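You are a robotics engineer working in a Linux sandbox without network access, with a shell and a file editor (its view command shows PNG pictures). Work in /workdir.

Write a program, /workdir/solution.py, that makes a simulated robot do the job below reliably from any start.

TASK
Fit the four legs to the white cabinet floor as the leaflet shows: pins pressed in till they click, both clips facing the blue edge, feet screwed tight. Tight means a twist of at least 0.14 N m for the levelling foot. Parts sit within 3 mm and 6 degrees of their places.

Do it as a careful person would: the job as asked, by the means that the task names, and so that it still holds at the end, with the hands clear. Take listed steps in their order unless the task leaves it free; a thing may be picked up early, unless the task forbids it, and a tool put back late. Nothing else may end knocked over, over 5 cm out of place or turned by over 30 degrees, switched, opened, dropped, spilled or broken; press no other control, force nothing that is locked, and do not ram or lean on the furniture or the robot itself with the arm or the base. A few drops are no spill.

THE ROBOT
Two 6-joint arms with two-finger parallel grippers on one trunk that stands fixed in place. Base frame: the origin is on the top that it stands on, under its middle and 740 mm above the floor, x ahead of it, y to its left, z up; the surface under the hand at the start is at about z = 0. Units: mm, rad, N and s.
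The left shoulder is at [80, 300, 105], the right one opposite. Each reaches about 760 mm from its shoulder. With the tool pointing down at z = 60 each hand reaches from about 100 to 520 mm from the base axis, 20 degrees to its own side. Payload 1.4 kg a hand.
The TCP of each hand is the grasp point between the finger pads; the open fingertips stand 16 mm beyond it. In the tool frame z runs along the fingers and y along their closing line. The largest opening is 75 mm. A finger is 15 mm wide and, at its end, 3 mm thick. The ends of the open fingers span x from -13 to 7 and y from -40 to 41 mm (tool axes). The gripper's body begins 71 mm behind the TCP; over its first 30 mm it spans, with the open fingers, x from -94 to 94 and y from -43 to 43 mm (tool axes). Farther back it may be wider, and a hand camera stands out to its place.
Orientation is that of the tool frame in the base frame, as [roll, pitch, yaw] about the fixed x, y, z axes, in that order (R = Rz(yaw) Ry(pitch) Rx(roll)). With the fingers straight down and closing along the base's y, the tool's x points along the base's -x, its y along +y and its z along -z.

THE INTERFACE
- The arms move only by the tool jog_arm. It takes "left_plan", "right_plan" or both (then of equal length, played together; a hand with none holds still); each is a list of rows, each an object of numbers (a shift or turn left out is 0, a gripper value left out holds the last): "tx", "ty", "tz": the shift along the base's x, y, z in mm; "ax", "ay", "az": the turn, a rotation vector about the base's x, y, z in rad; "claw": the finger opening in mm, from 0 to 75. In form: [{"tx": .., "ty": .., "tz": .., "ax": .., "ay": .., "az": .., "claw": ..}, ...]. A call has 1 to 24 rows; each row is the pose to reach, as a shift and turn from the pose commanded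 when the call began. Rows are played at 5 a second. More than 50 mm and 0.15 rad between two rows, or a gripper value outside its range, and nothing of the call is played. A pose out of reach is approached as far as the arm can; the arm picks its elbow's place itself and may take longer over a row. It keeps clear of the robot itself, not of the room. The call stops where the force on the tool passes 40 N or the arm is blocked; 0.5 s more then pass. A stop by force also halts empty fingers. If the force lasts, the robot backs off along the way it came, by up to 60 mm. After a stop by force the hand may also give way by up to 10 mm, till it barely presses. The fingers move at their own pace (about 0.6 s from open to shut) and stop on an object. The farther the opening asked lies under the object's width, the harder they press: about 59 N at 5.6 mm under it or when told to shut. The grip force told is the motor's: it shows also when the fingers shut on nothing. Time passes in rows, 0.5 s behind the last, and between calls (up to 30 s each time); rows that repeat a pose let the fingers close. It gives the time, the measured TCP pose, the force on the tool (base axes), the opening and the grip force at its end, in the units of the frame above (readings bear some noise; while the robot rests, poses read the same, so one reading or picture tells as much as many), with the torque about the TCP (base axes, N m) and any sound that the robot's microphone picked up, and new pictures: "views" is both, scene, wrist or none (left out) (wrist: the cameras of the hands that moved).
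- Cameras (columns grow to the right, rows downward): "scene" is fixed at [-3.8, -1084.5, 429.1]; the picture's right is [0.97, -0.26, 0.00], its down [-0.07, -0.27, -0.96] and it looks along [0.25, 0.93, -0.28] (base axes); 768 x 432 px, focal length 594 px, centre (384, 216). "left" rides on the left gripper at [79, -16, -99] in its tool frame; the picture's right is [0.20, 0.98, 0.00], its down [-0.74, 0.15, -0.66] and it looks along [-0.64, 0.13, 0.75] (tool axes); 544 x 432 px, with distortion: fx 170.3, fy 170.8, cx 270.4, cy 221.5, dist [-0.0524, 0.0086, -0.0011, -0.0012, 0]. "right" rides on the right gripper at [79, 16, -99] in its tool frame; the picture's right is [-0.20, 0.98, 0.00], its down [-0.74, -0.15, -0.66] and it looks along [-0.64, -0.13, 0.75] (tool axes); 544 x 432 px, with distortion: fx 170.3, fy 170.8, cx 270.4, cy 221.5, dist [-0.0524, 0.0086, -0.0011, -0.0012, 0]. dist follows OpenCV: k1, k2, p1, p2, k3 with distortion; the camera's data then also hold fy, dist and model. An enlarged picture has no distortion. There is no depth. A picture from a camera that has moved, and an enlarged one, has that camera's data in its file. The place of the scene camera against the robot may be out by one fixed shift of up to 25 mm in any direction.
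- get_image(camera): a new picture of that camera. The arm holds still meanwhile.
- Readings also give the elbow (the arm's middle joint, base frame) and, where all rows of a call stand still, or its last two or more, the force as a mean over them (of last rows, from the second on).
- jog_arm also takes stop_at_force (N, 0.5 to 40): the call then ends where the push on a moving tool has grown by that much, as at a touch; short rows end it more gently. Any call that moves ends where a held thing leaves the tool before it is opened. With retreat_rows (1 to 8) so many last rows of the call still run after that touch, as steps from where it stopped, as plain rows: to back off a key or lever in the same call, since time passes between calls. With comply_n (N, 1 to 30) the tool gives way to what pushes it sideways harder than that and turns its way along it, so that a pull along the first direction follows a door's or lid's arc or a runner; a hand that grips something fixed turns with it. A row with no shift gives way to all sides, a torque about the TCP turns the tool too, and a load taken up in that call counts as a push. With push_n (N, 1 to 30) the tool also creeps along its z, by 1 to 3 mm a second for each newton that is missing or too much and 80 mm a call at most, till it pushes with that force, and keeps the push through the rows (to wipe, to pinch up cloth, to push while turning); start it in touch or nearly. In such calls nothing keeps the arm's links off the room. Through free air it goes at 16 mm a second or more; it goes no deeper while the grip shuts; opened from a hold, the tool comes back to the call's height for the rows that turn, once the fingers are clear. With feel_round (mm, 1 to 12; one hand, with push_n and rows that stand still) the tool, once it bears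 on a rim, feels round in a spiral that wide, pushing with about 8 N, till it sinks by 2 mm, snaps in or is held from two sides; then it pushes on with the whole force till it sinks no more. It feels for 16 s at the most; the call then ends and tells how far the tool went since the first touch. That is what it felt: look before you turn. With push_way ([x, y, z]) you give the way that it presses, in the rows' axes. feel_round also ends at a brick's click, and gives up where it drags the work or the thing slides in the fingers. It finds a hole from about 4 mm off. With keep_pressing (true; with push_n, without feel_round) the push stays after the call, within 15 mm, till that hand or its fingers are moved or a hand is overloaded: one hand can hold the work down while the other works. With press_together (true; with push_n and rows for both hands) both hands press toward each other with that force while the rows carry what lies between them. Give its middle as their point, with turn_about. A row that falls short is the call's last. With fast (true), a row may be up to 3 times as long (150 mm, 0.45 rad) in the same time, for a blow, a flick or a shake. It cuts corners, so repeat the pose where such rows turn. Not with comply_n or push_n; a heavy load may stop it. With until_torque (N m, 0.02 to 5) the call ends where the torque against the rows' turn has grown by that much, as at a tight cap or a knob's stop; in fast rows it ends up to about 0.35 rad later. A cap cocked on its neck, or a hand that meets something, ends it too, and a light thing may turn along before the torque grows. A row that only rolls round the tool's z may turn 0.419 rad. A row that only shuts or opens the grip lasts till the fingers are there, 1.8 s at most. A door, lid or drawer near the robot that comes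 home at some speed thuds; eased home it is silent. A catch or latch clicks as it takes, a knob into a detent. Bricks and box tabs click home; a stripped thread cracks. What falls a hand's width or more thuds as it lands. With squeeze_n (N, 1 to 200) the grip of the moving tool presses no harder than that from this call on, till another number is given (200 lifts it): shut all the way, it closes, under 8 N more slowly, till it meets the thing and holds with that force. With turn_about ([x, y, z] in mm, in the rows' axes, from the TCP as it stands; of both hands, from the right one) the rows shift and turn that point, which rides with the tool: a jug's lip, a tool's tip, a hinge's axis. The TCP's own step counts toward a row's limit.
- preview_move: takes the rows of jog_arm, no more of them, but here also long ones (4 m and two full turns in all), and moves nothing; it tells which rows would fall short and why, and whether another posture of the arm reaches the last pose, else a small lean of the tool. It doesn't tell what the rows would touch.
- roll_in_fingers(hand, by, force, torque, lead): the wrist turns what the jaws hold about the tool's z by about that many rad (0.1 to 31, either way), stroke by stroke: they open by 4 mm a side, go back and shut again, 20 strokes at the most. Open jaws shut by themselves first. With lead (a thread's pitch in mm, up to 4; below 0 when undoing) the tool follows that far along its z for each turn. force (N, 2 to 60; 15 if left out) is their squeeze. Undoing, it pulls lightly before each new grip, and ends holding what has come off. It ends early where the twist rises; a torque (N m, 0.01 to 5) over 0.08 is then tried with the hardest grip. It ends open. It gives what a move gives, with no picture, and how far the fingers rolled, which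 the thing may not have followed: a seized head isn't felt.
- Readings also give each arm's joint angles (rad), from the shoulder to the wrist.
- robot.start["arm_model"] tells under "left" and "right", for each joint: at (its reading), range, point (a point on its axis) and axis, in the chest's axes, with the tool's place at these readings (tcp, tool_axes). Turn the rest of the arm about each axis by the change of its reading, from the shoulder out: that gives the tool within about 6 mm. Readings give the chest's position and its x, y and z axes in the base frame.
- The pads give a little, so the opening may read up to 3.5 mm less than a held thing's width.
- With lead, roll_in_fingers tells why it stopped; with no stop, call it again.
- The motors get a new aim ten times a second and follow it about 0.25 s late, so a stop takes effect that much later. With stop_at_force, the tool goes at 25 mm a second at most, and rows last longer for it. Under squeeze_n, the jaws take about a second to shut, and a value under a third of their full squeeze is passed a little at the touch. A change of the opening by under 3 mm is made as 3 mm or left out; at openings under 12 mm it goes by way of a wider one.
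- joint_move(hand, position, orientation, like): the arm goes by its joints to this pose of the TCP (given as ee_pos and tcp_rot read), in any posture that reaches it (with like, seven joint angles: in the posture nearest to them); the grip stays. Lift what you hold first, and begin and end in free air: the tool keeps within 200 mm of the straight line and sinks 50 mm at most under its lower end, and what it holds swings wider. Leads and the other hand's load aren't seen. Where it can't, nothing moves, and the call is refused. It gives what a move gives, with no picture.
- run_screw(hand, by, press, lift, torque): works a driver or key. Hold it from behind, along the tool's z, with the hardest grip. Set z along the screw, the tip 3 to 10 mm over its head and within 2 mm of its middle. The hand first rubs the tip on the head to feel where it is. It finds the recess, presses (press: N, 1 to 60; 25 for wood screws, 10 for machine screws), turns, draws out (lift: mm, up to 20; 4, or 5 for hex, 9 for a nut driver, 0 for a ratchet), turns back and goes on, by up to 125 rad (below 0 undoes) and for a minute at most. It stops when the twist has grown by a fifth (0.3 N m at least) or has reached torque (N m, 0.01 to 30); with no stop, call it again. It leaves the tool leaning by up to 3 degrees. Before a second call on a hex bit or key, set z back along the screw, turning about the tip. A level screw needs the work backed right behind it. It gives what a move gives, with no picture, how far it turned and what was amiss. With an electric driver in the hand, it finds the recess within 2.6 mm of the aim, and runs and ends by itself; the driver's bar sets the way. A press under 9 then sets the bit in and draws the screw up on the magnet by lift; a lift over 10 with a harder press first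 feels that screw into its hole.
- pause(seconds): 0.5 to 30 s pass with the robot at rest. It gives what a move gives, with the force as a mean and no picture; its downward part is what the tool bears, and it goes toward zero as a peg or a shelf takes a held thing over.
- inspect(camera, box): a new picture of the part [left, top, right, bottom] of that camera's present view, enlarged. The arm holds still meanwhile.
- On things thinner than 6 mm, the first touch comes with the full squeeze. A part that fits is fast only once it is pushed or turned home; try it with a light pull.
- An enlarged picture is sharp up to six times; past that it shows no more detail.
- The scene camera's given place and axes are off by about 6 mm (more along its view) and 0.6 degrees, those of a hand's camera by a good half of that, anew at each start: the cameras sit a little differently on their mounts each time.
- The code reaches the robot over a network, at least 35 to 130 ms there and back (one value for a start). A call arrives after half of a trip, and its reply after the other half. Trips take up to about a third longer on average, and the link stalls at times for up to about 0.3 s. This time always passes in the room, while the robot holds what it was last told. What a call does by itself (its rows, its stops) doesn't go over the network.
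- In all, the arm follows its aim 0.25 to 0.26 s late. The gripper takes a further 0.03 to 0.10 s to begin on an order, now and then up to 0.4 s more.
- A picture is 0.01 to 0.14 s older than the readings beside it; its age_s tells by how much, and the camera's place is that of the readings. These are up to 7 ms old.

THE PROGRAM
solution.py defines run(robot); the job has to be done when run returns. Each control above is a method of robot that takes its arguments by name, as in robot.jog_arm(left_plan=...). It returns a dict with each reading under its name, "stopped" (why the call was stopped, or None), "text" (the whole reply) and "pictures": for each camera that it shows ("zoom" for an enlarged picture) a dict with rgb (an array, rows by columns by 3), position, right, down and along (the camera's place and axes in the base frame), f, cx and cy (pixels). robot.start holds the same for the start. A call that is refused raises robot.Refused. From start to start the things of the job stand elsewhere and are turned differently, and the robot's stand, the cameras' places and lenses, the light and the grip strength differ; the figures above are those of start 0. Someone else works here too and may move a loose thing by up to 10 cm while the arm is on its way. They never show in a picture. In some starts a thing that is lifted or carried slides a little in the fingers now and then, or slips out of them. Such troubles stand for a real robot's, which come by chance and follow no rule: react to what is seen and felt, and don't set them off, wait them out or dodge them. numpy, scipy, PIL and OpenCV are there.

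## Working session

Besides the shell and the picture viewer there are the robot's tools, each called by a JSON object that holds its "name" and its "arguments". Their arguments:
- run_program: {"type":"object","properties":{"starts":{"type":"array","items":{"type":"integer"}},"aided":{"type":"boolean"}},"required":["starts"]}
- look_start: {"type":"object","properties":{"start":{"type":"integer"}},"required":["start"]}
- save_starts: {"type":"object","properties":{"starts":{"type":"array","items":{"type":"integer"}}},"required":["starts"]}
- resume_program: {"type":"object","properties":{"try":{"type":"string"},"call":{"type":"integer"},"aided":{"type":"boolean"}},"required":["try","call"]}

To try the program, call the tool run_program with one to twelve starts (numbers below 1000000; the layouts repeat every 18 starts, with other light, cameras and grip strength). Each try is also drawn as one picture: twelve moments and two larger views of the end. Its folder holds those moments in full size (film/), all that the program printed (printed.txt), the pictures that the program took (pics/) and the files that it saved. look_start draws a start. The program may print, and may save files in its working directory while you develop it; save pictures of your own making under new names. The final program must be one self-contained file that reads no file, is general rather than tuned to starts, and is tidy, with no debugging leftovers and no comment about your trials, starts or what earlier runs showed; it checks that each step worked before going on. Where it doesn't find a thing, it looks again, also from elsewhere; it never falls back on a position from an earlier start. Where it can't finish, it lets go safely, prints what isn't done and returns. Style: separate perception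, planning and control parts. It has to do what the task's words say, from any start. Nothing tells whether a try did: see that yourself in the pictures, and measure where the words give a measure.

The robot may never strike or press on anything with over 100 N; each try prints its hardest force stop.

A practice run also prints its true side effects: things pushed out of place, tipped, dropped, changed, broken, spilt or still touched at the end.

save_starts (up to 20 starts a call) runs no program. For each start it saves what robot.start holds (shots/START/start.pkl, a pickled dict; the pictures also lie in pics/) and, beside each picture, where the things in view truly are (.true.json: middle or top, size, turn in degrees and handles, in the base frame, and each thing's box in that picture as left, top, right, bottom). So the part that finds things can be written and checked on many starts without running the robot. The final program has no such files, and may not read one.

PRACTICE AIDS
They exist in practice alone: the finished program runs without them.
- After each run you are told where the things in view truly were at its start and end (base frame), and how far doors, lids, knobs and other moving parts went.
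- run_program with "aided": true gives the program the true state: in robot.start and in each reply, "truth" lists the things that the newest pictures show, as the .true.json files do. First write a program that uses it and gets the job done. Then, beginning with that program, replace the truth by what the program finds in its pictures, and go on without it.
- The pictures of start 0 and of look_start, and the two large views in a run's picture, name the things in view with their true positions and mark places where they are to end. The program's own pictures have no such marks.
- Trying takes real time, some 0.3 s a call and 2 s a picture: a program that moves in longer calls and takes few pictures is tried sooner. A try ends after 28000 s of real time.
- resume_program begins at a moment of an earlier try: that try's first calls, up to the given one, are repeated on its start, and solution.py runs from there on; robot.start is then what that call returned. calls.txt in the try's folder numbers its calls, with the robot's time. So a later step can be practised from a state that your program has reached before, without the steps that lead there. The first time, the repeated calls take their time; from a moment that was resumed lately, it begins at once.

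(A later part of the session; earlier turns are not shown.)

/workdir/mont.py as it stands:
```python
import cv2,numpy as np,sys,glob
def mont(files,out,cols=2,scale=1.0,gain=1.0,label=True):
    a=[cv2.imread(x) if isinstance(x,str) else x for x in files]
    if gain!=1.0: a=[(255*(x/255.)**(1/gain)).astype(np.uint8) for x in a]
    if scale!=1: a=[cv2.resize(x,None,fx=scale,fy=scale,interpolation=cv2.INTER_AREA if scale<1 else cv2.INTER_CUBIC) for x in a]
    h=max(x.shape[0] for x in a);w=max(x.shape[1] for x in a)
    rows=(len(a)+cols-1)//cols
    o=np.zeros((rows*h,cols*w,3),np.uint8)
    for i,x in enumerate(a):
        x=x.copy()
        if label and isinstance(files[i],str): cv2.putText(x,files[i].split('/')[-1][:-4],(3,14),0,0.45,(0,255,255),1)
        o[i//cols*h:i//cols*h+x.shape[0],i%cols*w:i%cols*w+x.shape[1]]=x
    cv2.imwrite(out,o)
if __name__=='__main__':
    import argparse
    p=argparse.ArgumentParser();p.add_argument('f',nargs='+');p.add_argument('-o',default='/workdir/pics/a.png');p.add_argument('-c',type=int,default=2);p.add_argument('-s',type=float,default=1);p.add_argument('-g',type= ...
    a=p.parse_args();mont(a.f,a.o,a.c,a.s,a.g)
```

```bash
cd /workdir; sed -n 271,520p src/70_job.py; cat src/dev.py x1.py build.sh
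```

```text
        """Bring the held part into its mouth, trying a little aside where it bears on the rim."""
        arm, kind = self.arm, self.arm.held.kind
        cost, home = plan_fit(self.space(but_leg=hole), kind, arm.held.frame, hole)
        if np.isinf(cost):
            self.put_back()
            raise Setback(f"the {kind.name} can't be brought to its place")
        self.go_to(hover_pose(kind, arm.held.frame, home))
        for aside in np.vstack([np.zeros((2, 3)), ring(1.8, 0, 4)]):
            leg = shifted(self.line_up(hole), aside)
            if self.height(leg) < kind.clear + 7:
                arm.move(shifted(arm.hand, UP * (kind.clear + 10 - self.height(leg))))
            arm.move(self.over(leg, self.height(leg)))
            arm.move(self.over(leg, kind.entry + 3))
            arm.settle(self.over(leg, kind.entry + 3), arm.held.place, 0.7 if kind in (SOCKET, CLIP) else 1.2)
            arm.line(self.over(leg, kind.entry - 10), 5 if kind is PIN else 0, step=3)
            if self.height(leg) < kind.entry - 4.5:
                return leg
            hover = hover_pose(kind, arm.held.frame, self.over(leg, kind.seat))
            arm.move(self.over(leg, (hover @ arm.held.frame)[2, 3]))
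            arm.move(hover)
        raise Setback(f"the {kind.name} would not go in")

    def slide_home(self, leg, height):
        self.arm.line(self.over(leg, height), step=7)
        self.arm.line(self.over(leg, height), 8)

    def click_home(self, course, forces):
        """Push harder and harder on a pin till it clicks; course() gives the hand's next pose."""
        for force in forces:
            if "snap" in self.arm.sounds or self.arm.line(course(), force):
                break
        return "snap" in self.arm.sounds

    def let_go(self):
        arm = self.arm
        arm.relax()
        opening, arm.held = 6 if arm.held.kind is PIN else 15, None
        arm.set_fingers(arm.gap + opening)
        arm.move(backed(arm.hand, BACK_OFF), step=8)

    def put_on(self, hole):
        arm, kind = self.arm, self.arm.held.kind
        height, arm.sounds = THREAD_START if kind is FOOT else kind.seat, ""
        try:
            leg = self.enter(hole)
            if kind is PIN:
                self.click_home(lambda: self.over(leg, self.height(leg) - 2), (15, 21, 26, 30))
            else:
                self.slide_home(leg, height)
            self.let_go()
        except Slip:
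            if length(carry(arm.hand, PAD[None])[0, :2] - self.scene.on_leg(hole, 0)[:2, 3]) > 20:
                raise
        self.scene.fitted[hole][kind] = height

    # ---- making sure of a leg

    def inspect_leg(self, hole, look):
        """Apply look(view) to an enlarged picture of a leg, from here and if need be from elsewhere."""
        for again in False, True:
            if again:
                self.scene.shunned.append(self.arm.hand)
                top = max(part.place[2] + part.kind.shape.height for part in self.scene.leg(hole))
                self.look_down_on(self.scene.on_leg(hole, top)[:3, 3], height=top + 55)
            fit = look()
            if fit.support > self.SUPPORT - 0.05 and fit.count > 40:
                return fit.frame
        return None

    def see_on_leg(self, kind, hole):
        """The pose of the topmost part on a leg."""
        scene = self.scene
        prior = scene.on_leg(hole, scene.fitted[hole][kind])

        def look():
            view = scene.unhidden(self.arm.zoom(carry(prior, kind.bounds(10))), prior, but_leg=hole)
            if kind is CLIP:
                return find_clip_on_leg(view.without([(scene.on_leg(hole, TUBE.seat), TUBE_OVER_CLIP)], 1), prior)
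            return find_on_leg(kind, view, prior)

        frame = self.inspect_leg(hole, look)
        if frame is None:
            del scene.fitted[hole][kind]
            self.begin_search(prior[:3, 3])
            raise Setback(f"a {kind.name} is not on its leg")
        return frame

    def press_home(self, kind, hole, frame):
        """Press on a part with the fingertips."""
        top = frame[:3, 3] + UP * kind.shape.height
        hand, = self.handiest(lambda space: plan_press(space, top), kind.top, hole)
        arm = self.arm
        self.go_to(backed(hand, BACK_OFF), kind.top)
        arm.move(shifted(hand, 4 * UP))
        arm.settle(shifted(hand, 4 * UP), FINGERTIPS, 1.0)
        if kind is PIN:
            self.click_home(lambda: shifted(hand, UP * (arm.hand[2, 3] - hand[2, 3] - 3)), (10, 20, 28, 33, 37))
        else:
            arm.line(shifted(hand, UP * (kind.seat - frame[2, 3])), 12, step=5)
        arm.move(backed(hand, BACK_OFF))

    def screw(self, hole):
        """Turn a foot clockwise, stroke by stroke and pressing, till two strokes in a row meet the full twist."""
        gap, heights = FOOT.width + OPENING, self.scene.fitted[hole]
        grip, first, sweep = self.handiest(lambda space: plan_strokes(space, hole), gap, hole)
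        arm, axis = self.arm, self.scene.on_leg(hole, 0)[:3, 3]

        def at(yaw, height):
            return upright(axis * [1, 1, 0] + UP * height, yaw) @ inverse(grip)

        def arc(begin, end, pace, height, sink=0.0):
            shares = np.linspace(0, 1, int(abs(end - begin) / pace) + 2)[1:]
            return [at(begin + (end - begin) * share, height - sink * share) for share in shares]

        self.go_to(backed(at(first, THREAD_START), 25), gap)
        axis = carry(self.see_on_leg(FOOT, hole), UP[None] * FOOT.hold)[0]
        self.go_to(backed(at(first, THREAD_START), 25))
        arm.move(at(first, heights[FOOT]))
        stops, overrun = 0, 0.0
        while stops < 2 and overrun < 1.2 * THREAD_PITCH:
            arm.settle(at(first, heights[FOOT]), PAD, 2.0)
            arm.set_fingers(0)
            if abs(arm.gap - FOOT.width + 1.5) > 3:
                raise Setback("the grip on a foot missed")
            sink = THREAD_PITCH * sweep / (2 * np.pi)
            last = heights[FOOT] - sink < FOOT.seat + 1
            force = 33 if last else 24
            arm.line(at(first, heights[FOOT]), force)
            stroke = arc(first, first - sweep, 0.12 if last else self.PACE[0], (arm.hand @ grip)[2, 3], sink)
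            halted = arm.through(stroke, force, **({"until_torque": self.TWIST} if last else {"fast": True}))
            angle = (first - yaw_of(arm.hand @ grip) + 0.5) % (2 * np.pi) - 0.5
            lower = heights[FOOT] - THREAD_PITCH * angle / (2 * np.pi)
            heights[FOOT], overrun = max(lower, FOOT.seat), overrun + max(0, FOOT.seat - lower)
            stops = stops + 1 if halted and "torque" in halted else 0
            arm.relax()
            arm.set_fingers(gap)
            if halted:
                arm.take_bearings()
            arm.through(arc(first - angle, first, self.PACE[1], heights[FOOT]), fast=True)
        arm.move(backed(at(first, THREAD_START), 25))
        return stops == 2

    def fit(self, kind, hole):
        """Fit one part to a leg, going on from where an earlier try at it ended."""
        if kind not in self.scene.fitted[hole]:
            if self.arm.held is None:
                self.take_stock()
                self.pick(*self.choose(kind, hole))
            self.put_on(hole)
        home = self.screw(hole) if kind is FOOT else kind is not PIN or "snap" in self.arm.sounds
        frame = self.see_on_leg(kind, hole)
        if kind is not FOOT and (not home or frame[2, 3] > kind.seat + (6 if kind is PIN else 3)):
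            self.press_home(kind, hole, frame)
            frame = self.see_on_leg(kind, hole)
            home = kind is not PIN or "snap" in self.arm.sounds
        if not home or frame[2, 3] > kind.seat + (6 if kind is PIN else 3):
            self.scene.fitted[hole][kind] = max(frame[2, 3], kind.seat)
            raise Setback(f"a {kind.name} is not home")

    def straighten(self, kind, hole):
        """Drag a clip round with the inner face of one finger, till its plate faces the blue edge."""
        scene, wanted = self.scene, yaw_of(self.scene.board)
        leg, yaw = scene.on_leg(hole, 0), wanted
        for _ in range(8):
            turn_by = np.clip(wrapped(wanted - yaw), -0.4, 0.4)
            hold, = self.handiest(lambda space: plan_drag(space, leg, yaw, yaw + turn_by), WIDEST, hole)
            arm = self.arm

            def at(angle, inward=-4.0, rise=0.0):
                return upright(leg[:3, 3] + UP * rise, yaw + angle) @ shifted(hold, [inward, 0, 0])

            self.go_to(at(0, -6, STRADDLE), WIDEST)
            if abs(turn_by) > 0:
                arm.move(at(0, -6, 10))
                arm.move(at(0))
                arm.settle(at(0), PAD, 1.0)
                arm.through([at(0, 0), at(0, 3.5), at(0, 3.5)]
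                            + [at(angle, 3.5) for angle in np.linspace(0, turn_by, int(abs(turn_by) / 0.03) + 2)[1:]]
                            + [at(turn_by, 3.5), at(turn_by, 0), at(turn_by, -6)])
                arm.move(at(turn_by, -6, STRADDLE))
            foot = self.see_on_leg(FOOT, hole)
            leg = upright(foot[:3, 3] * [1, 1, 0], wanted)
            prior = upright(leg[:3, 3] + UP * kind.seat, yaw + turn_by)

            def look():
                view = scene.unhidden(self.arm.zoom(carry(prior, ring(40, 7))), prior, but_leg=hole)
                above = [(shifted(leg, UP * TUBE.seat), TUBE_OVER_CLIP), (foot, FOOT.shape.hulls)]
                return find_clip_on_leg(view.without(above, 1), prior)

            clip = self.inspect_leg(hole, look)
            if clip is None:
                raise Setback("a clip was not seen")
            yaw = yaw_of(clip)
            if abs(wrapped(wanted - yaw)) < CLIP_TOLERANCE:
                return
        raise Setback("a clip would not face the blue edge")

    # ---- the whole job

    def recover(self, setback):
        """After a setback: stop pressing, and let go of what is fixed."""
        arm = self.arm
        self.scene.shunned.append(arm.hand)
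        if isinstance(setback, Slip):
            self.begin_search(arm.hand[:3, 3])
        arm.relax()
        if arm.shut and arm.held is None:
            arm.set_fingers(arm.gap + OPENING)

    def carry_out(self, action, kind, hole):
        self.scene.shunned = []
        for tries_left in range(self.PATIENCE)[::-1]:
            try:
                return getattr(self, action)(kind, hole)
            except Setback as setback:
                self.recover(setback)
                if not tries_left:
                    raise

    def work(self):
        self.survey()
        while self.steps:
            self.carry_out(*self.steps[0])
            del self.steps[0]

    def withdraw(self):
        if self.arm.held:
            self.put_back()
        self.go(parked(self.arm.kinematics))


def run(robot):
    job = Job(robot)
    for phase in job.work, job.withdraw:
        try:
            phase()
        except (Setback, robot.Refused) as trouble:
            print(f"Stopped: {trouble}")
    for action, kind, hole in job.steps:
        print(f"Not done: {action} the {kind.name} of leg {hole + 1}")


# ---------------------------------------------------------------- development add-on
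import pickle, time, os, traceback, functools
np.set_printoptions(precision=1, suppress=True, linewidth=200, legacy='1.25')
class D: out=None; depth=0; n=0; calls=0; truth=[]; moves=[]; job=None; t=0; views=[]; T0=time.time(); tag=''
NM={'socket':'leg socket','pin':'locking pin','tube':'leg tube','clip':'toe kick clip','foot':'levelling foot'}
def keep(f,x):
    with open(f,'ab') as g: pickle.dump(x,g)
def say(*a): print(' '*D.depth+' '.join(map(str,a)),file=D.out,flush=True)
def brief(x):
    if isinstance(x,Kind): return x.name
    if isinstance(x,Part): return f'{x.kind.name}@{x.place}'
    if isinstance(x,Arm): return x.side
    if isinstance(x,Grasp): return f'lean{np.degrees(x.lean):.0f}q{np.degrees(x.twist):.0f}'
    if isinstance(x,View): return 'view'
    if isinstance(x,(tuple,list)): return '('+' '.join(brief(y) for y in x[:5])+')'
    if isinstance(x,np.ndarray) and x.shape==(4,4): return f'{x[:3,3]}y{np.degrees(yaw_of(x if x[2,2]>0 else x@pose(TOOL_DOWN))):.0f}'
    if isinstance(x,np.ndarray) and x.size>6: return 'arr'
    return f'{x:.2f}' if isinstance(x,float) else str(x)
def trace(cls,names):
    for name in names:
        def wrap(f,name=name):
            @functools.wraps(f)
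            def g(self,*a,**k):
                say(f'{name} {" ".join(map(brief,a))} [c{D.calls} t{D.t:.0f} r{time.time()-D.T0:.0f}]');D.depth+=1
                try:
                    r=f(self,*a,**k)
                    if r is not None and not isinstance(r,View): say('->',brief(r))
                    return r
                except Setback as e:
                    if not hasattr(e,'told'): e.told=1;say('SETBACK',e)
                    raise
                finally: D.depth-=1
            return g
        if hasattr(cls,name): setattr(cls,name,wrap(getattr(cls,name)))
class Spy:
    def __init__(s,robot): s._r=robot;s.start=robot.start;s.Refused=robot.Refused
    def __getattr__(s,name):
        def call(**k):
            r=getattr(s._r,name)(**k);D.calls+=1;D.t=r.get('time_s',D.t);D.last=r
            if name=='jog_arm':
                side='left' if 'left_plan' in k else 'right'
                keep('jogs.pkl',dict(c=D.calls,side=side,rows=k[side+'_plan'],opt={a:b for a,b in k.items() if 'plan' not in a},stop=r['stopped'],pos=r[side+'_ee_pos'],rot=r[side+'_tcp_rot'],q=r[side+'_joint angles'],F=r[side+'_contact_force'],T=r[side+'_wrist_torque'],gap=r[side+'_finger_gap'],t=D.t))
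                if r['stopped'] and 'torque' not in r['stopped']: say('STOPPED',r['stopped'])
                if r.get('heard'): say('HEARD',r['heard'])
            if r.get('truth') and r.get('pictures'): D.truth=r['truth']
            if 'left_ee_pos' in r: D.reply=r
            return r
        return call
def overlay(view,items,label):
    im=(255*(view.image/255)**(1/1.6)).astype(np.uint8)[...,::-1].copy();im[view.hidden>0]=im[view.hidden>0]*[1,.8,.8]
    for shape,frame,col in items:
        for u in view.outline(shape,frame)[1]: cv2.circle(im,tuple(int(round(v*16)) for v in u),12,col,-1,cv2.LINE_AA,4)
    cv2.putText(im,label,(3,18),0,.55,(0,255,255),2);cv2.imwrite(f'v{D.n:03d}.jpg',im,[1,85]);D.n+=1
def true_near(name,p):
    c=[x for x in D.truth if x['name']==NM.get(name,name)]
    if not c: return ''
    x=min(c,key=lambda x:length(np.array(x['centre'][:2])-p[:2]));return f"{name}:{x['centre'][:2]} z{x['foot_top_z']} t{x['tilt']} y{x['yaw']:.0f}".replace('.0','')
def to_true(p):
    b=[x for x in D.truth if x['name']=='cabinet floor']
    if not b or D.job.scene.board is None: return p
    B=upright([*b[0]['centre'][:2],0],np.radians(b[0]['yaw']+90));return carry(shifted(B,B[:3,0])@inverse(D.job.scene.board),p[None])[0]
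_locate=locate
def locate(shape,view,prior,doubt,ways,tries=3):
    t=time.time();f=_locate(shape,view,prior,doubt,ways,tries);name=next((k.name for k in KINDS if k.shape is shape),'pin' if shape is PIN_HEAD else 'hole')
    say(f'v{D.n:03d} {name} sup {f.support:.2f} n {f.count:.0f} at {f.frame[:3,3]} d {difference(f.frame,prior)/[1,1,1,3.49,3.49,3.49]} {time.time()-t:.1f}s',true_near(name,to_true(f.frame[:3,3])))
    keep('views.pkl',dict(n=D.n,name=name,image=view.image.astype(np.uint8),hidden=np.packbits(view.hidden),cam=view.camera,hand=view.hand,focal=view.focal,centre=view.centre,prior=prior,doubt=doubt,ways=ways,frame=f.frame,support=f.support,truth=D.truth))
    overlay(view,[(shape,f.frame,(0,0,255))],f'{D.n} {name} {f.support:.2f} {f.count:.0f}');return f
_calibrate=calibrate
def calibrate(*a):
    r=_calibrate(*a);say('calibrate',len(a[1]),brief(r[0]),f'misfit {r[1]:.1f}');return r
_look=Arm.look
def look(s):
    v=_look(s);sc=D.job.scene
    say(f'v{D.n:03d} wide',brief(s.hand));keep('views.pkl',dict(n=D.n,name='wide',image=v.image.astype(np.uint8),q=s.q,side=s.side,gap=s.gap,truth=D.truth))
    overlay(v,([(BOARD,sc.board,(0,0,255))] if sc.board is not None else [])+[(p.kind.shape,p.frame,(255,0,255)) for p in sc.parts() if v.ahead(p.place)],f'{D.n} wide');return v
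Arm.look=look
_follow=Arm.follow
def follow(s,rows,push=0.0,**k):
    q0,lead0=s.q,s.lead;r=_follow(s,rows,push,**k);g=s.kinematics.true_pose(rows[-1]);F=np.array(D.reply[s.side+'_contact_force'])
    keep('moves.pkl',dict(side=s.side,q0=q0,rows=rows,q=s.q,aim=s.aim,lead=s.lead,lead0=lead0,push=push,F=F,T=D.reply[s.side+'_wrist_torque'],held=s.held and s.held.kind.name,stop=r))
    say(f'~{len(rows)} {brief(s.hand)} miss {difference(s.hand,g)/[1,1,1,3.49,3.49,3.49]} push {push} F {F} Tz {D.reply[s.side+"_wrist_torque"][2]} gap {s.gap}',f'load z {s.load[2,3]:.1f}' if s.held else '',D.reply.get('heard') or '',r or '');return r
Arm.follow=follow
_fingers=Arm.set_fingers
def set_fingers(s,gap):
    _fingers(s,gap);say(f'fingers {gap:.0f} -> {s.gap} {D.reply[s.side+"_finger_force"]}N',D.reply.get('heard') or '',D.reply['stopped'] or '')
Arm.set_fingers=set_fingers
_proposals=Scene.proposals
def proposals(s,views,kind):
    t=time.time();r=_proposals(s,views,kind);say('proposals',kind.name,' '.join(f'{a:.2f}@{f[0,3]:.0f},{f[1,3]:.0f}' for a,f in r),f'{time.time()-t:.1f}s');return r
Scene.proposals=proposals
def snapshot(job):
    robots=[a.robot for a in job.arms]
    for a in job.arms: a.robot=None
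    import sys,types
    class P(pickle.Pickler):
        def persistent_id(s,o):
            if isinstance(o,Kind): return 'kind:'+o.name
            if isinstance(o,type) and globals().get(o.__name__) is o and o.__module__==Job.__module__: return 'class:'+o.__name__
    views=job.views;job.views=[copy.copy(v) for v in views]
    for v in job.views: v.image=v.image[:1,:1]
    with open(f'job{D.calls:04d}.pkl','wb') as f: P(f).dump(job)
    job.views=views
    for a,r in zip(job.arms,robots): a.robot=r
def restore(path,robot):
    class U(pickle.Unpickler):
        def persistent_load(s,i):
            a,b=i.split(':');return globals()[b] if a=='class' else next(k for k in KINDS if k.name==b)
    job=U(open(path,'rb')).load()
    for a in job.arms: a.robot=robot
    return job
_carry=Job.carry_out
def carry_out(s,*a):
    if SNAP and not s.arm.held: snapshot(s)
    if 'enough' in globals() and enough(s,*a): raise Setback('enough')
    return _carry(s,*a)
Job.carry_out=carry_out
def odd():
    return ' '.join(f"{x['name'].split()[-1]}{x['centre']}t{x['tilt']}y{x['yaw']:.0f}".replace('.0','').replace(', ',',') for x in D.truth if x['name'] in NM.values())
_recover=Job.recover
def recover(s,e):
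    if SNAP: 
        s.arm.look();say('TRUTH',odd())
    return _recover(s,e)
Job.recover=recover
trace(Job,[n for n in vars(Job) if callable(getattr(Job,n)) and n not in ('__init__','space','go','go_to','use','look','over','height','measure','work','fit','inspect_leg','see_held','click_home','handiest','lose')])
_init=Job.__init__
def init(s,robot):
    if RESUME:
        s.__dict__.update(restore(RESUME,robot).__dict__);Job.survey=lambda s:None;D.calls=int(RESUME[-8:-4])
    else: _init(s,robot)
    D.job=s
Job.__init__=init
_run=run
def run(robot):
    D.out=open('out.txt','w');say(os.getcwd(),time.ctime(),os.getpid());D.truth=robot.start.get('truth',[]);D.T0=time.time();D.calls=D.n=D.depth=0;D.moves=[];D.views=[]
    try: _run(Spy(robot))
    except Exception:
        say(traceback.format_exc());print(traceback.format_exc()[-600:])
    finally:
        import resource;say('END',D.calls,D.t,time.time()-D.T0,'cpu',time.process_time(),'MB',resource.getrusage(0).ru_maxrss//1024)
# batch experiment: go on past the sockets only if the tries run side by side; log yaws stroke by stroke
import glob
def enough(s,action,kind,hole):
    if not hasattr(D,'n0'):
        D.n0=1
        if int(s.scene.board[1,3]*10)%2: Job.PACE=(0.25,0.4)
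        say('PACE',Job.PACE)
    if time.time()-D.T0>7000: return True
    if kind is PIN and hole==3:
        ts=[float(open(f).read()) for f in glob.glob('/workdir/tmp/alive*')];n=sum(t<min(ts)+200 for t in ts);say('side by side',n,'of',len(ts))
        return n<6
_run2=run
def run(robot):
    open(f'/workdir/tmp/alive{os.getpid()}_{time.time()}','w').write(str(time.time()));_run2(robot)
_sf=Arm.set_fingers
def set_fingers(s,gap):
    _sf(s,gap)
    k=D.job.steps[0]
    if k[1] is FOOT and FOOT in D.job.scene.fitted[k[2]] and gap>60 and k[2]<2:
        s.robot.get_image(camera=s.side);p=to_true(D.job.scene.on_leg(k[2],0)[:3,3])
        say('YAWS',*[f"{x['name'].split()[-1]} {x['yaw']:.1f}" for x in D.truth if x['name'] in NM.values() and length(np.array(x['centre'][:2])-p[:2])<25])
Arm.set_fingers=set_fingers
#!/bin/bash
# build.sh final | dev [resume pickle] ; EXTRA=file appends an experiment
cd /workdir
if [ "$1" = final ]; then cat src/[1-9]*.py > solution.py
else (cat src/[1-9]*.py; echo; echo "RESUME='$2'"; echo "SNAP=${SNAP:-1}"; cat src/dev.py; [ -n "$EXTRA" ] && cat $EXTRA) > solution.py; fi
python -c "import solution" && wc -l solution.py
```

```bash
cd /workdir/runs; ls; for s in 113 124 108; do echo == $s; grep -n -E "^ {0,3}(proposals|take_stock|examine|carry_out|calibrate|survey)" 026_start$s/out.txt | head -70 | cut -c1-190; done | head -120
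```

```text
002_start2
003_start12
004_start13
005_start12
006_start13
006_start16
006_start5
006_start9
007_start13
008_start10
009_start10
010_start10
011_start10
012_start10
012_start28
013_start10
014_start10
015_start10
016_start10
017_start10
018_start10
019_start10
020_start12
020_start16
020_start17
021_start10
022_start10
023_start10
024_start10
025_start10
026_start108
026_start109
026_start110
026_start111
026_start113
026_start115
026_start116
026_start117
026_start119
026_start120
026_start121
026_start124
== 113
2:survey  [c0 t0 r0]
5: calibrate left [ 0.8  1.6  0.  -0.8] [c2 t6 r14]
15:  calibrate 1 [273.3  72.1   0. ]y8 misfit 0.1
18:  calibrate 2 [263.8  66.3   0. ]y4 misfit 0.5
21:  calibrate 3 [264.8  68.4   0. ]y4 misfit 1.1
24:  calibrate 4 [264.3  68.5   0. ]y4 misfit 1.3
27:  calibrate 5 [264.2  68.5   0. ]y4 misfit 1.2
30:  calibrate 6 [263.8  69.    0. ]y4 misfit 1.6
31: calibrate right [-0.7  0.   0.8] [c21 t33 r107]
39:  calibrate 1 [263.8  69.    0. ]y4 misfit 0.1
42:  calibrate 2 [263.8  69.    0. ]y4 misfit 0.4
45:  calibrate 3 [263.8  69.    0. ]y4 misfit 0.5
48:  calibrate 4 [263.8  69.    0. ]y4 misfit 2.6
51:  calibrate 5 [263.8  69.    0. ]y4 misfit 2.7
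54:  calibrate 6 [263.8  69.    0. ]y4 misfit 2.8
55:carry_out fit socket 3 [c38 t60 r185]
57: take_stock  [c38 t60 r185]
58:  proposals tube 0.85@372,284 0.84@368,344 0.73@432,288 0.57@424,376 0.54@160,264 0.53@188,344 0.52@408,264 0.51@188,284 2.2s
59:  examine tube [372. 284.   0.]y0 [c38 t60 r188]
66:  examine tube [368. 344.   0.]y0 [c42 t69 r209]
72:  examine tube [432. 288.   0.]y0 [c45 t71 r214]
74:  examine tube [424. 376.   0.]y0 [c46 t71 r216]
80:  proposals socket 0.78@288,272 0.77@172,272 0.72@288,352 0.71@200,360 0.68@76,-208 0.60@-84,268 0.58@76,224 0.56@436,-140 2.9s
81:  examine socket [288. 272.   0.]y0 [c49 t74 r227]
87:  examine socket [172. 272.   0.]y0 [c52 t80 r240]
89:  examine socket [288. 352.   0.]y0 [c53 t80 r242]
91:  examine socket [200. 360.   0.]y0 [c54 t80 r244]
93:  proposals foot 0.68@444,-144 0.66@344,-120 0.66@340,-192 0.64@440,-232 0.52@60,-184 0.51@88,344 0.49@180,-8 0.47@88,252 2.2s
94:  examine foot [ 444. -144.    0.]y0 [c55 t80 r247]
100:  examine foot [ 344. -120.    0.]y0 [c58 t88 r259]
102:  examine foot [ 340. -192.    0.]y0 [c59 t88 r261]
109:  examine foot [ 440. -232.    0.]y0 [c63 t97 r278]
115:  proposals pin 0.89@184,-252 0.88@184,-160 0.87@184,-116 0.87@184,-200 0.64@188,-180 0.62@188,-232 0.60@188,-140 0.53@188,-280 1.8s
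116:  examine pin [ 184. -252.    5.]y0 [c66 t100 r288]
122:  examine pin [ 184. -160.    5.]y0 [c69 t106 r302]
124:  examine pin [ 184. -116.    5.]y0 [c70 t106 r304]
126:  examine pin [ 184. -200.    5.]y0 [c71 t106 r306]
128:  proposals clip 0.77@64,-192 0.72@464,272 0.72@92,-220 0.69@60,200 0.68@308,-240 0.68@268,-140 0.67@88,284 0.67@92,324 2.4s
129:  examine clip [  64. -192.    0.]y0 [c72 t106 r310]
135:  examine clip [464. 272.   0.]y0 [c75 t113 r323]
142:  examine clip [  92. -220.    0.]y0 [c79 t120 r340]
148:  examine clip [ 60. 200.   0.]y0 [c82 t126 r355]
152:  examine clip [ 308. -240.    0.]y0 [c82 t126 r357]
159:  examine clip [ 268. -140.    0.]y0 [c87 t139 r387]
165:  examine clip [ 88. 284.   0.]y0 [c90 t142 r395]
171:  examine clip [ 92. 324.   0.]y0 [c93 t148 r409]
180:  proposals clip 0.75@64,-192 0.72@464,272 0.71@92,-220 0.70@60,200 0.68@308,-240 0.68@92,324 0.67@88,284 0.67@40,-16 3.3s
181:  examine clip [  64. -192.    0.]y0 [c97 t161 r434]
188:  examine clip [464. 272.   0.]y0 [c101 t170 r454]
195:  examine clip [  92. -220.    0.]y0 [c105 t178 r470]
201:  examine clip [ 60. 200.   0.]y0 [c108 t184 r483]
205:  examine clip [ 308. -240.    0.]y0 [c108 t184 r485]
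212:  examine clip [ 92. 324.   0.]y0 [c113 t198 r509]
216:  examine clip [ 88. 284.   0.]y0 [c113 t198 r509]
222:  examine clip [ 40. -16.   0.]y0 [c117 t206 r529]
232:  proposals clip 0.75@464,272 0.73@60,-192 0.72@60,200 0.70@92,-220 0.68@276,-260 0.68@88,284 0.68@40,-16 0.67@88,228 2.6s
233:  examine clip [464. 272.   0.]y0 [c122 t214 r549]
240:  examine clip [  60. -192.    0.]y0 [c127 t227 r571]
247:  examine clip [ 60. 200.   0.]y0 [c131 t235 r587]
254:  examine clip [  92. -220.    0.]y0 [c135 t245 r608]
258:  examine clip [ 276. -260.    0.]y0 [c135 t245 r611]
265:  examine clip [ 88. 284.   0.]y0 [c139 t257 r633]
271:  examine clip [ 40. -16.   0.]y0 [c143 t266 r651]
277:  examine clip [ 88. 228.   0.]y0 [c146 t270 r661]
287:  proposals clip 0.74@464,272 0.73@60,-192 0.72@64,200 0.70@92,-220 0.69@44,-16 0.68@276,-260 0.67@88,288 0.66@140,412 3.4s
288:  examine clip [464. 272.   0.]y0 [c151 t279 r685]
295:  examine clip [  60. -192.    0.]y0 [c155 t289 r705]
302:  examine clip [ 64. 200.   0.]y0 [c159 t297 r721]
309:  examine clip [  92. -220.    0.]y0 [c163 t307 r745]
315:  examine clip [ 44. -16.   0.]y0 [c166 t313 r758]
== 124
2:survey  [c0 t0 r0]
5: calibrate left [ 0.8  1.6  0.  -0.8] [c2 t6 r9]
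15:  calibrate 1 [313.4  63.4   0. ]y5 misfit 0.1
18:  calibrate 2 [318.8  67.1   0. ]y6 misfit 0.7
21:  calibrate 3 [321.4  67.3   0. ]y7 misfit 0.9
24:  calibrate 4 [320.8  66.5   0. ]y6 misfit 2.2
27:  calibrate 5 [320.2  66.6   0. ]y6 misfit 2.2
30:  calibrate 6 [320.3  66.5   0. ]y6 misfit 2.5
31: calibrate right [-0.7  0.   0.8] [c21 t33 r90]
39:  calibrate 1 [320.3  66.5   0. ]y6 misfit 0.1
42:  calibrate 2 [320.3  66.5   0. ]y6 misfit 0.9
45:  calibrate 3 [320.3  66.5   0. ]y6 misfit 0.9
48:  calibrate 4 [320.3  66.6   0. ]y6 misfit 2.2
51:  calibrate 5 [320.3  66.6   0. ]y6 misfit 2.1
54:  calibrate 6 [320.3  66.6   0. ]y6 misfit 1.6
55:carry_out fit socket 3 [c38 t60 r178]
57: take_stock  [c38 t60 r178]
58:  proposals tube 0.88@512,220 0.87@372,292 0.83@456,280 0.73@540,324 0.62@196,264 0.56@204,344 0.55@540,236 0.54@224,284 1.6s
59:  examine tube [512. 220.   0.]y0 [c38 t60 r180]
66:  examine tube [372. 292.   0.]y0 [c42 t69 r203]
72:  examine tube [456. 280.   0.]y0 [c45 t71 r213]
78:  examine tube [540. 324.   0.]y0 [c48 t73 r220]
84:  proposals socket 0.78@212,272 0.78@296,264 0.75@80,-208 0.71@308,340 0.66@212,364 0.64@100,216 0.59@440,-120 0.52@344,-164 2.1s
85:  examine socket [212. 272.   0.]y0 [c51 t75 r229]
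91:  examine socket [296. 264.   0.]y0 [c54 t80 r243]
93:  examine socket [  80. -208.    0.]y0 [c55 t80 r246]
99:  examine socket [308. 340.   0.]y0 [c59 t87 r265]
105:  examine socket [212. 364.   0.]y0 [c62 t92 r279]
107:  proposals foot 0.70@360,-268 0.68@448,-128 0.68@360,-156 0.53@448,-272 0.50@48,4 0.48@-16,52 0.47@112,320 0.46@88,196 3.4s
108:  examine foot [ 360. -268.    0.]y0 [c63 t92 r286]
115:  examine foot [ 448. -128.    0.]y0 [c67 t101 r307]
121:  examine foot [ 360. -156.    0.]y0 [c70 t106 r318]
123:  examine foot [ 448. -272.    0.]y0 [c71 t106 r320]
125:  proposals pin 0.88@212,-256 0.87@208,-116 0.86@212,-164 0.84@208,-212 0.74@212,-192 0.73@212,-232 0.69@208,-144 0.66@208,-276 2.3s
126:  examine pin [ 212. -256.    5.]y0 [c72 t106 r324]
132:  examine pin [ 208. -116.    5.]y0 [c75 t111 r335]
134:  examine pin [ 212. -164.    5.]y0 [c76 t111 r337]
136:  examine pin [ 208. -212.    5.]y0 [c77 t111 r339]
138:  proposals clip 0.74@88,-200 0.73@84,192 0.70@284,-228 0.69@64,20 0.69@112,224 0.68@112,264 0.68@496,-140 0.66@152,400 2.9s
139:  examine clip [  88. -200.    0.]y0 [c78 t111 r344]
145:  examine clip [ 84. 192.   0.]y0 [c81 t118 r359]
152:  examine clip [ 284. -228.    0.]y0 [c85 t128 r379]
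159:  examine clip [64. 20.  0.]y0 [c89 t136 r395]
165:  examine clip [112. 224.   0.]y0 [c93 t144 r415]
172:  examine clip [112. 264.   0.]y0 [c98 t157 r440]
174:  examine clip [ 496. -140.    0.]y0 [c99 t157 r443]
180:  examine clip [152. 400.   0.]y0 [c102 t162 r457]
190:  proposals clip 0.73@88,-200 0.71@84,192 0.69@284,-228 0.68@276,-144 0.67@64,20 0.66@496,-128 0.64@36,48 0.64@112,224 3.2s
```

```bash
cd /workdir; cat tools.py sv.py mock.py m18.sh ed.py
```

```text
import pickle,sys,time,glob,json
exec(compile(''.join(open(f).read() for f in sorted(glob.glob('/workdir/src/[1-9]*.py'))),'/workdir/all.py','exec'));open('/workdir/all.py','w').write(''.join(open(f).read() for f in sorted(glob.glob('/workdir/src/[1-9]*.py'))))
from mont import mont
np.set_printoptions(precision=2,suppress=True,linewidth=190,legacy='1.25')
NM={'socket':'leg socket','pin':'locking pin','tube':'leg tube','clip':'toe kick clip','foot':'levelling foot'}
def draw(view,items,label='',gain=1.6,up=1):
    im=(255*(view.image/255)**(1/gain)).astype(np.uint8)[...,::-1].copy()
    im[view.hidden>0]=im[view.hidden>0]*[1,.85,.85]
    im=cv2.resize(im,None,fx=up,fy=up,interpolation=cv2.INTER_CUBIC)
    for shape,frame,col in items:
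        for u in view.outline(shape,frame)[1]: cv2.circle(im,tuple(int(round(v*16)) for v in (u+.5)*up-.5),14,col,-1,cv2.LINE_AA,4)
    cv2.putText(im,label,(3,20),0,.6,(0,255,255),2);return im
def load(run): return [d for d in pickle.load(open(f'/workdir/runs/{run}/log.pkl','rb')) if isinstance(d,dict)]
def start_of(n): return pickle.load(open(f'/workdir/shots/{n%18}/start.pkl','rb'))
def stored(run,name='views'):
    f=open(glob.glob(f'/workdir/runs/{run}*')[0]+f'/{name}.pkl','rb');out=[]
    while True:
        try: x=pickle.load(f)
        except EOFError: return out
        out+=x if isinstance(x,list) else [x]
def zoomview(d):
    v=View.__new__(View);v.image=d['image'];v.size=np.array(v.image.shape[1::-1]);v.focal=d['focal'];v.centre=d['centre'];v.lens=np.zeros(5)
    v.hidden=np.unpackbits(d['hidden'])[:v.size.prod()].reshape(v.image.shape[:2]);v.camera=d['cam'];v.hand=d['hand'];return v
def restore(path):
    class U(pickle.Unpickler):
        def persistent_load(s,i):
            a,b=i.split(':');return globals()[b] if a=='class' else next(k for k in KINDS if k.name==b)
    job=U(open(path,'rb')).load()
    return job
import sys,glob
from mont import mont
run=glob.glob(f'/workdir/runs/{sys.argv[1]}*')[0];ns=[]
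for a in sys.argv[2].split(','):
    ns+=list(range(int(a.split('-')[0]),int(a.split('-')[-1])+1))
import os
mont([f for f in [f'{run}/v{n:03d}.jpg' for n in ns] if os.path.exists(f)],'/workdir/pics/a.png',int(sys.argv[3]) if len(sys.argv)>3 else 3,float(sys.argv[4]) if len(sys.argv)>4 else .8,label=False)
"""Logic and planning check without the simulator: ideal robot, vision returns its prior."""
import sys,os,pickle,glob,json,types,time
os.makedirs('/workdir/tmp/mock',exist_ok=True);os.chdir('/workdir/tmp/mock')
src=''.join(open(f).read() for f in sorted(glob.glob('/workdir/src/[1-9]*.py')))
open('/workdir/all.py','w').write(src);exec(compile(src,'/workdir/all.py','exec'))
np.set_printoptions(precision=1,suppress=True,linewidth=190,legacy='1.25')
NM={'socket':'leg socket','pin':'locking pin','tube':'leg tube','clip':'toe kick clip','foot':'levelling foot'}
def truth_of(n):
    out={}
    for f in glob.glob(f'/workdir/shots/{n}/pics/*.true.json'):
        t=json.load(open(f));t=t if isinstance(t,list) else t.get('things',t)
        for x in t: out[x['name'],tuple(x['centre'])]=x
    return list(out.values())
class Mock:
    class Refused(Exception): pass
    def __init__(s,n):
        s.start=pickle.load(open(f'/workdir/shots/{n}/start.pkl','rb'));s.r=dict(s.start);s.t=0;s.calls=0;s.job=None;s.log=[];s.fast=0
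        s.K={h:Kinematics(s.start,h) for h in ('left','right')};s.q={h:np.array(s.start[h+'_joint angles'])[Kinematics.JOINTS] for h in s.K}
        s.cmd={h:pose(Rotation.from_euler('xyz',s.start[h+'_tcp_rot']).as_matrix(),s.start[h+'_ee_pos']) for h in s.K};s.minclear=99
    def jog_arm(s,left_plan=None,right_plan=None,**o):
        h='left' if left_plan else 'right';rows=left_plan or right_plan;assert 1<=len(rows)<=24;s.calls+=1;s.t+=.2*len(rows)+.7
        base=s.cmd[h];prev=base;r=s.r;r['stopped']=None;r['heard']=None;arm=s.job.arm;k=3 if o.get('fast') else 1
        if 'until_torque' in o and s.job.scene.fitted[s.job.steps[0][2]][FOOT]<=FOOT.seat+.01: rows=rows[:2];r['stopped']='the torque grew'
        for row in rows:
            v=np.array([row[a] for a in Arm.ROW_KEYS])*np.repeat([1,LEVER],3);p=nudged(base,v);d=difference(p,prev);prev=p
            assert length(d[:3])<50*k and length(d[3:])<.15*LEVER*k,d
            for _ in range(3): s.q[h]=s.K[h].toward(s.q[h],p)[0]
            if 'claw' in row: r[h+'_finger_gap']=row['claw'] or s.width()
        s.cmd[h]=p;q=s.q[h]
        if s.K[h].room(q)<-.025: print('AIM BEYOND LIMIT',np.degrees(q))
        if arm.push: q=arm.goal+arm.lead if not r['stopped'] else arm.q
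        if arm.push>20: r['heard']='snap'
        if r['stopped']: s.cmd[h]=s.K[h].read_pose(q);s.q[h]=q
        q=q-arm.lead*.8;p=s.K[h].read_pose(q)
        r[h+'_ee_pos']=p[:3,3];r[h+'_tcp_rot']=Rotation.from_matrix(p[:3,:3]).as_euler('xyz');r[h+'_joint angles']=np.insert(q,2,0)
        return dict(r)
    def width(s):
        f=sys._getframe()
        while f:
            if f.f_code.co_name=='pick': return f.f_locals['grasp'].width-1
            if f.f_code.co_name=='screw': return 48
            f=f.f_back
        return 0
    def get_image(s,camera): s.calls+=1;return dict(pictures={camera:s.start['pictures'][camera]})
    def inspect(s,camera,box): s.calls+=1;return dict(pictures={'zoom':s.start['pictures'][camera]})
def locate(shape,view,prior,doubt,ways,tries=3):
    f=prior
    if shape is CLIP.shape and R.job.steps[0][0]=='straighten' and R.job.steps[0] not in R.log: R.log.append(R.job.steps[0]);f=prior@upright(np.zeros(3),-.12)
    return types.SimpleNamespace(frame=f,support=.8,count=100)
_f=Arm.follow
def follow(s,rows,*a,**k): s.goal=rows[-1];return _f(s,rows,*a,**k)
Arm.follow=follow
Scene.looks_right=lambda *a:True
def survey(s):
    sc=s.scene;T=truth_of(N);b=[x for x in T if x['name']=='cabinet floor'][0];sc.board=upright([*b['centre'][:2],0],np.radians(b['yaw']+90))
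    for k in KINDS:
        for x in T:
            if x['name']==NM[k.name]: sc.add(Part(k,upright([*x['centre'][:2],k.rest],np.radians(x['yaw']+90))))
    B=sc.board[:3,3];px=195 if N in (0,5,13,16) else 145 if B[0]<290 else 195;px=sc.racks[0][0] if sc.racks else px
    top=max([r[1] for r in sc.racks],default=B[1]-180)
    while top+46<B[1]-160: top+=46
    C={PIN:[(px-B[0],top-46*i-B[1]) for i in range(4)],FOOT:[(x,y) for x in (45,125,180) for y in (-200,-300)],CLIP:[(x,y) for x in (-45,0) for y in (-200,-300)],SOCKET:[(x,y) for x in (-20,-100,-180) for y in (190,280)],TUBE:[(x,y) for x in (60,130,180) for y in (190,280)]}
    for k in KINDS:
        for x,y in C[k]:
            p=B+[x,y,k.rest]
            if sc.lacking(k)>0 and all(length(p[:2]-o.place[:2])>(30 if k is PIN else 65) for o in sc.loose): sc.add(Part(k,upright(p)))
    pins=np.array(sc.racks);sc.leaflet=upright([pins[0,0]+295,pins[:,1].max()+111,0],0.)
    s.ready=[s.arms[0]]+([s.arms[1]] if length(sc.board[:2,3]-s.arms[1].kinematics.base)<570 else [])
    for a in s.arms: s.arm=a;s.go(parked(a.kinematics))
    sc.map_ground([]);sc.ground.depth[:]=-200;print('lacking',[sc.lacking(k) for k in KINDS],end=' ')
Job.survey=survey
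_rec=Job.recover
def recover(s,e): print('\n  SETBACK',s.steps[0][0],s.steps[0][1].name,s.steps[0][2],e,end='');_rec(s,e)
Job.recover=recover
_ch=Job.choose
def choose(s,*a):
    r=_ch(s,*a);print(f'{r[0].side[0]}{np.degrees(r[2].lean):.0f}'+(f'q{np.degrees(r[2].twist):.0f}' if r[2].twist else ''),end=' ');return r
Job.choose=choose
_h=Job.handiest
def handiest(s,*a):
    r=_h(s,*a)
    if len(r)==3: print(f'[{s.arm.side[0]} sweep{np.degrees(r[2]):.0f} lean{180-tilt_of(r[0]):.0f}]',end=' ')
    else: print(f'[{s.arm.side[0]} drag{180-tilt_of(r[0]):.0f}]',end=' ')
    return r
Job.handiest=handiest
_i=Job.__init__
def init(s,robot): _i(s,robot);robot.job=s
Job.__init__=init
if __name__=='__main__':
    for N in map(int,sys.argv[1:]):
        t=time.time();print(N,end=': ');R=Mock(N);run(R);print(f'calls {R.calls} sim {R.t:.0f} cpu {time.time()-t:.0f}',flush=True)
cd /workdir; (OMP_NUM_THREADS=1 timeout 560 python mock.py 0 1 2 3 4 5 6 7 8 > tmp/m1.txt 2>&1 & OMP_NUM_THREADS=1 timeout 560 python mock.py 9 10 11 12 13 14 15 16 17 > tmp/m2.txt 2>&1; wait); cat tmp/m1.txt tmp/m2.txt | grep -v "Not done" | sed 's/lacking \[0, 0, 0, 0, 0\]//; s/sweep//g; s/lean//g; s/l0 /. /g; s/\[l drag0\] /d/g' | uniq | cut -c1-220 | head -50
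import glob
def sub(n,a,b,cnt=1):
    f=glob.glob(f'/workdir/src/{n}*.py')[0];s=open(f).read();assert a in s,(f,a);assert cnt!=1 or s.count(a)==1,('many',a);open(f,'w').write(s.replace(a,b))
def method(n,name,new):
    """replace a def (any indent) by new text"""
    import re
    f=glob.glob(f'/workdir/src/{n}*.py')[0];L=open(f).read().split('\n')
    i=[k for k,l in enumerate(L) if re.match(rf'\s*def {name}\(',l)];assert len(i)==1,(name,i);i=i[0];ind=len(L[i])-len(L[i].lstrip());j=i+1
    while j<len(L) and (not L[j].strip() or len(L[j])-len(L[j].lstrip())>ind): j+=1
    while not L[j-1].strip(): j-=1
    L[i:j]=new.strip('\n').split('\n') if new else [];open(f,'w').write('\n'.join(L))
```

```bash
cd /workdir/runs; sed -n 128,180p 026_start113/out.txt | grep -v "~" | cut -c1-200; cd ..; python sv.py 026_start113 8-16 3 .8
```

```text
  proposals clip 0.77@64,-192 0.72@464,272 0.72@92,-220 0.69@60,200 0.68@308,-240 0.68@268,-140 0.67@88,284 0.67@92,324 2.4s
  examine clip [  64. -192.    0.]y0 [c72 t106 r310]
   visit [  64. -192.    0.] [c72 t106 r310]
    look_down_on [  64. -192.    0.] [c72 t106 r310]
     v041 wide [  61.3 -191.7  126.1]y60
   v042 clip sup 0.04 n 13 at [  51.5 -183.2    0.2] d [-6.5  6.8  0.2  0.  -0.1  6.4] 0.6s clip:[272, -148] z[0, 14] t0 y-84
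  examine clip [464. 272.   0.]y0 [c75 t113 r323]
   visit [464. 272.   0.] [c75 t113 r323]
    look_down_on [464. 272.   0.] [c76 t118 r332]
     v043 wide [424.5 285.2 128.2]y-20
   v044 clip sup 0.45 n 17 at [453.2 283.8  -0.1] d [-4.8  1.8 -0.1  0.  -0.   1. ] 0.4s clip:[272, -148] z[0, 14] t0 y-84
  examine clip [  92. -220.    0.]y0 [c79 t120 r340]
   visit [  92. -220.    0.] [c79 t120 r340]
    look_down_on [  92. -220.    0.] [c79 t120 r340]
     v045 wide [ 137.8 -136.2  124.7]y-120
   v046 clip sup 0.04 n 11 at [  81.2 -213.4   -0.2] d [-8.8  8.6 -0.2  0.1  0.1 10.2] 1.1s clip:[272, -148] z[0, 14] t0 y-84
  examine clip [ 60. 200.   0.]y0 [c82 t126 r355]
   visit [ 60. 200.   0.] [c82 t126 r355]
    look_down_on [ 60. 200.   0.] [c82 t126 r355]
     SETBACK there is no free way
  examine clip [ 308. -240.    0.]y0 [c82 t126 r357]
   visit [ 308. -240.    0.] [c82 t126 r357]
    look_down_on [ 308. -240.    0.] [c84 t137 r379]
     v047 wide [ 308.8 -238.2  125.7]y-60
   v048 clip sup 0.07 n 19 at [ 317.1 -232.4    0.4] d [ 7.1  5.6  0.4 -0.1  0.  -6.5] 0.6s clip:[318, -274] z[0, 14] t0 y-107
  examine clip [ 268. -140.    0.]y0 [c87 t139 r387]
   visit [ 268. -140.    0.] [c87 t139 r387]
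    look_down_on [ 268. -140.    0.] [c87 t139 r387]
     v049 wide [ 269.2 -140.1  124.7]y-40
   v050 clip sup 0.59 n 179 at [ 266.6 -141.7   -1.3] d [-9.4  2.3 -1.3 -0.2 -0.   5.6] 0.7s clip:[272, -148] z[0, 14] t0 y-84
  examine clip [ 88. 284.   0.]y0 [c90 t142 r395]
   visit [ 88. 284.   0.] [c90 t142 r395]
    look_down_on [ 88. 284.   0.] [c90 t142 r395]
     v051 wide [146.6 182.2 151.7]y120
   v052 clip sup 0.08 n 22 at [ 75.1 279.1   0. ] d [-8.9 -2.9  0.   0.1 -0.   1.9] 0.6s clip:[272, -148] z[0, 14] t0 y-84
  examine clip [ 92. 324.   0.]y0 [c93 t148 r409]
   visit [ 92. 324.   0.] [c93 t148 r409]
    look_down_on [ 92. 324.   0.] [c93 t148 r409]
     SETBACK a place can't be looked at
  visit [233.8 299.    0. ] [c93 t148 r409]
   look_down_on [233.8 299.    0. ] [c95 t159 r427]
    v053 wide [233.2 299.4 124.5]y60
  proposals clip 0.75@64,-192 0.72@464,272 0.71@92,-220 0.70@60,200 0.68@308,-240 0.68@92,324 0.67@88,284 0.67@40,-16 3.3s
```

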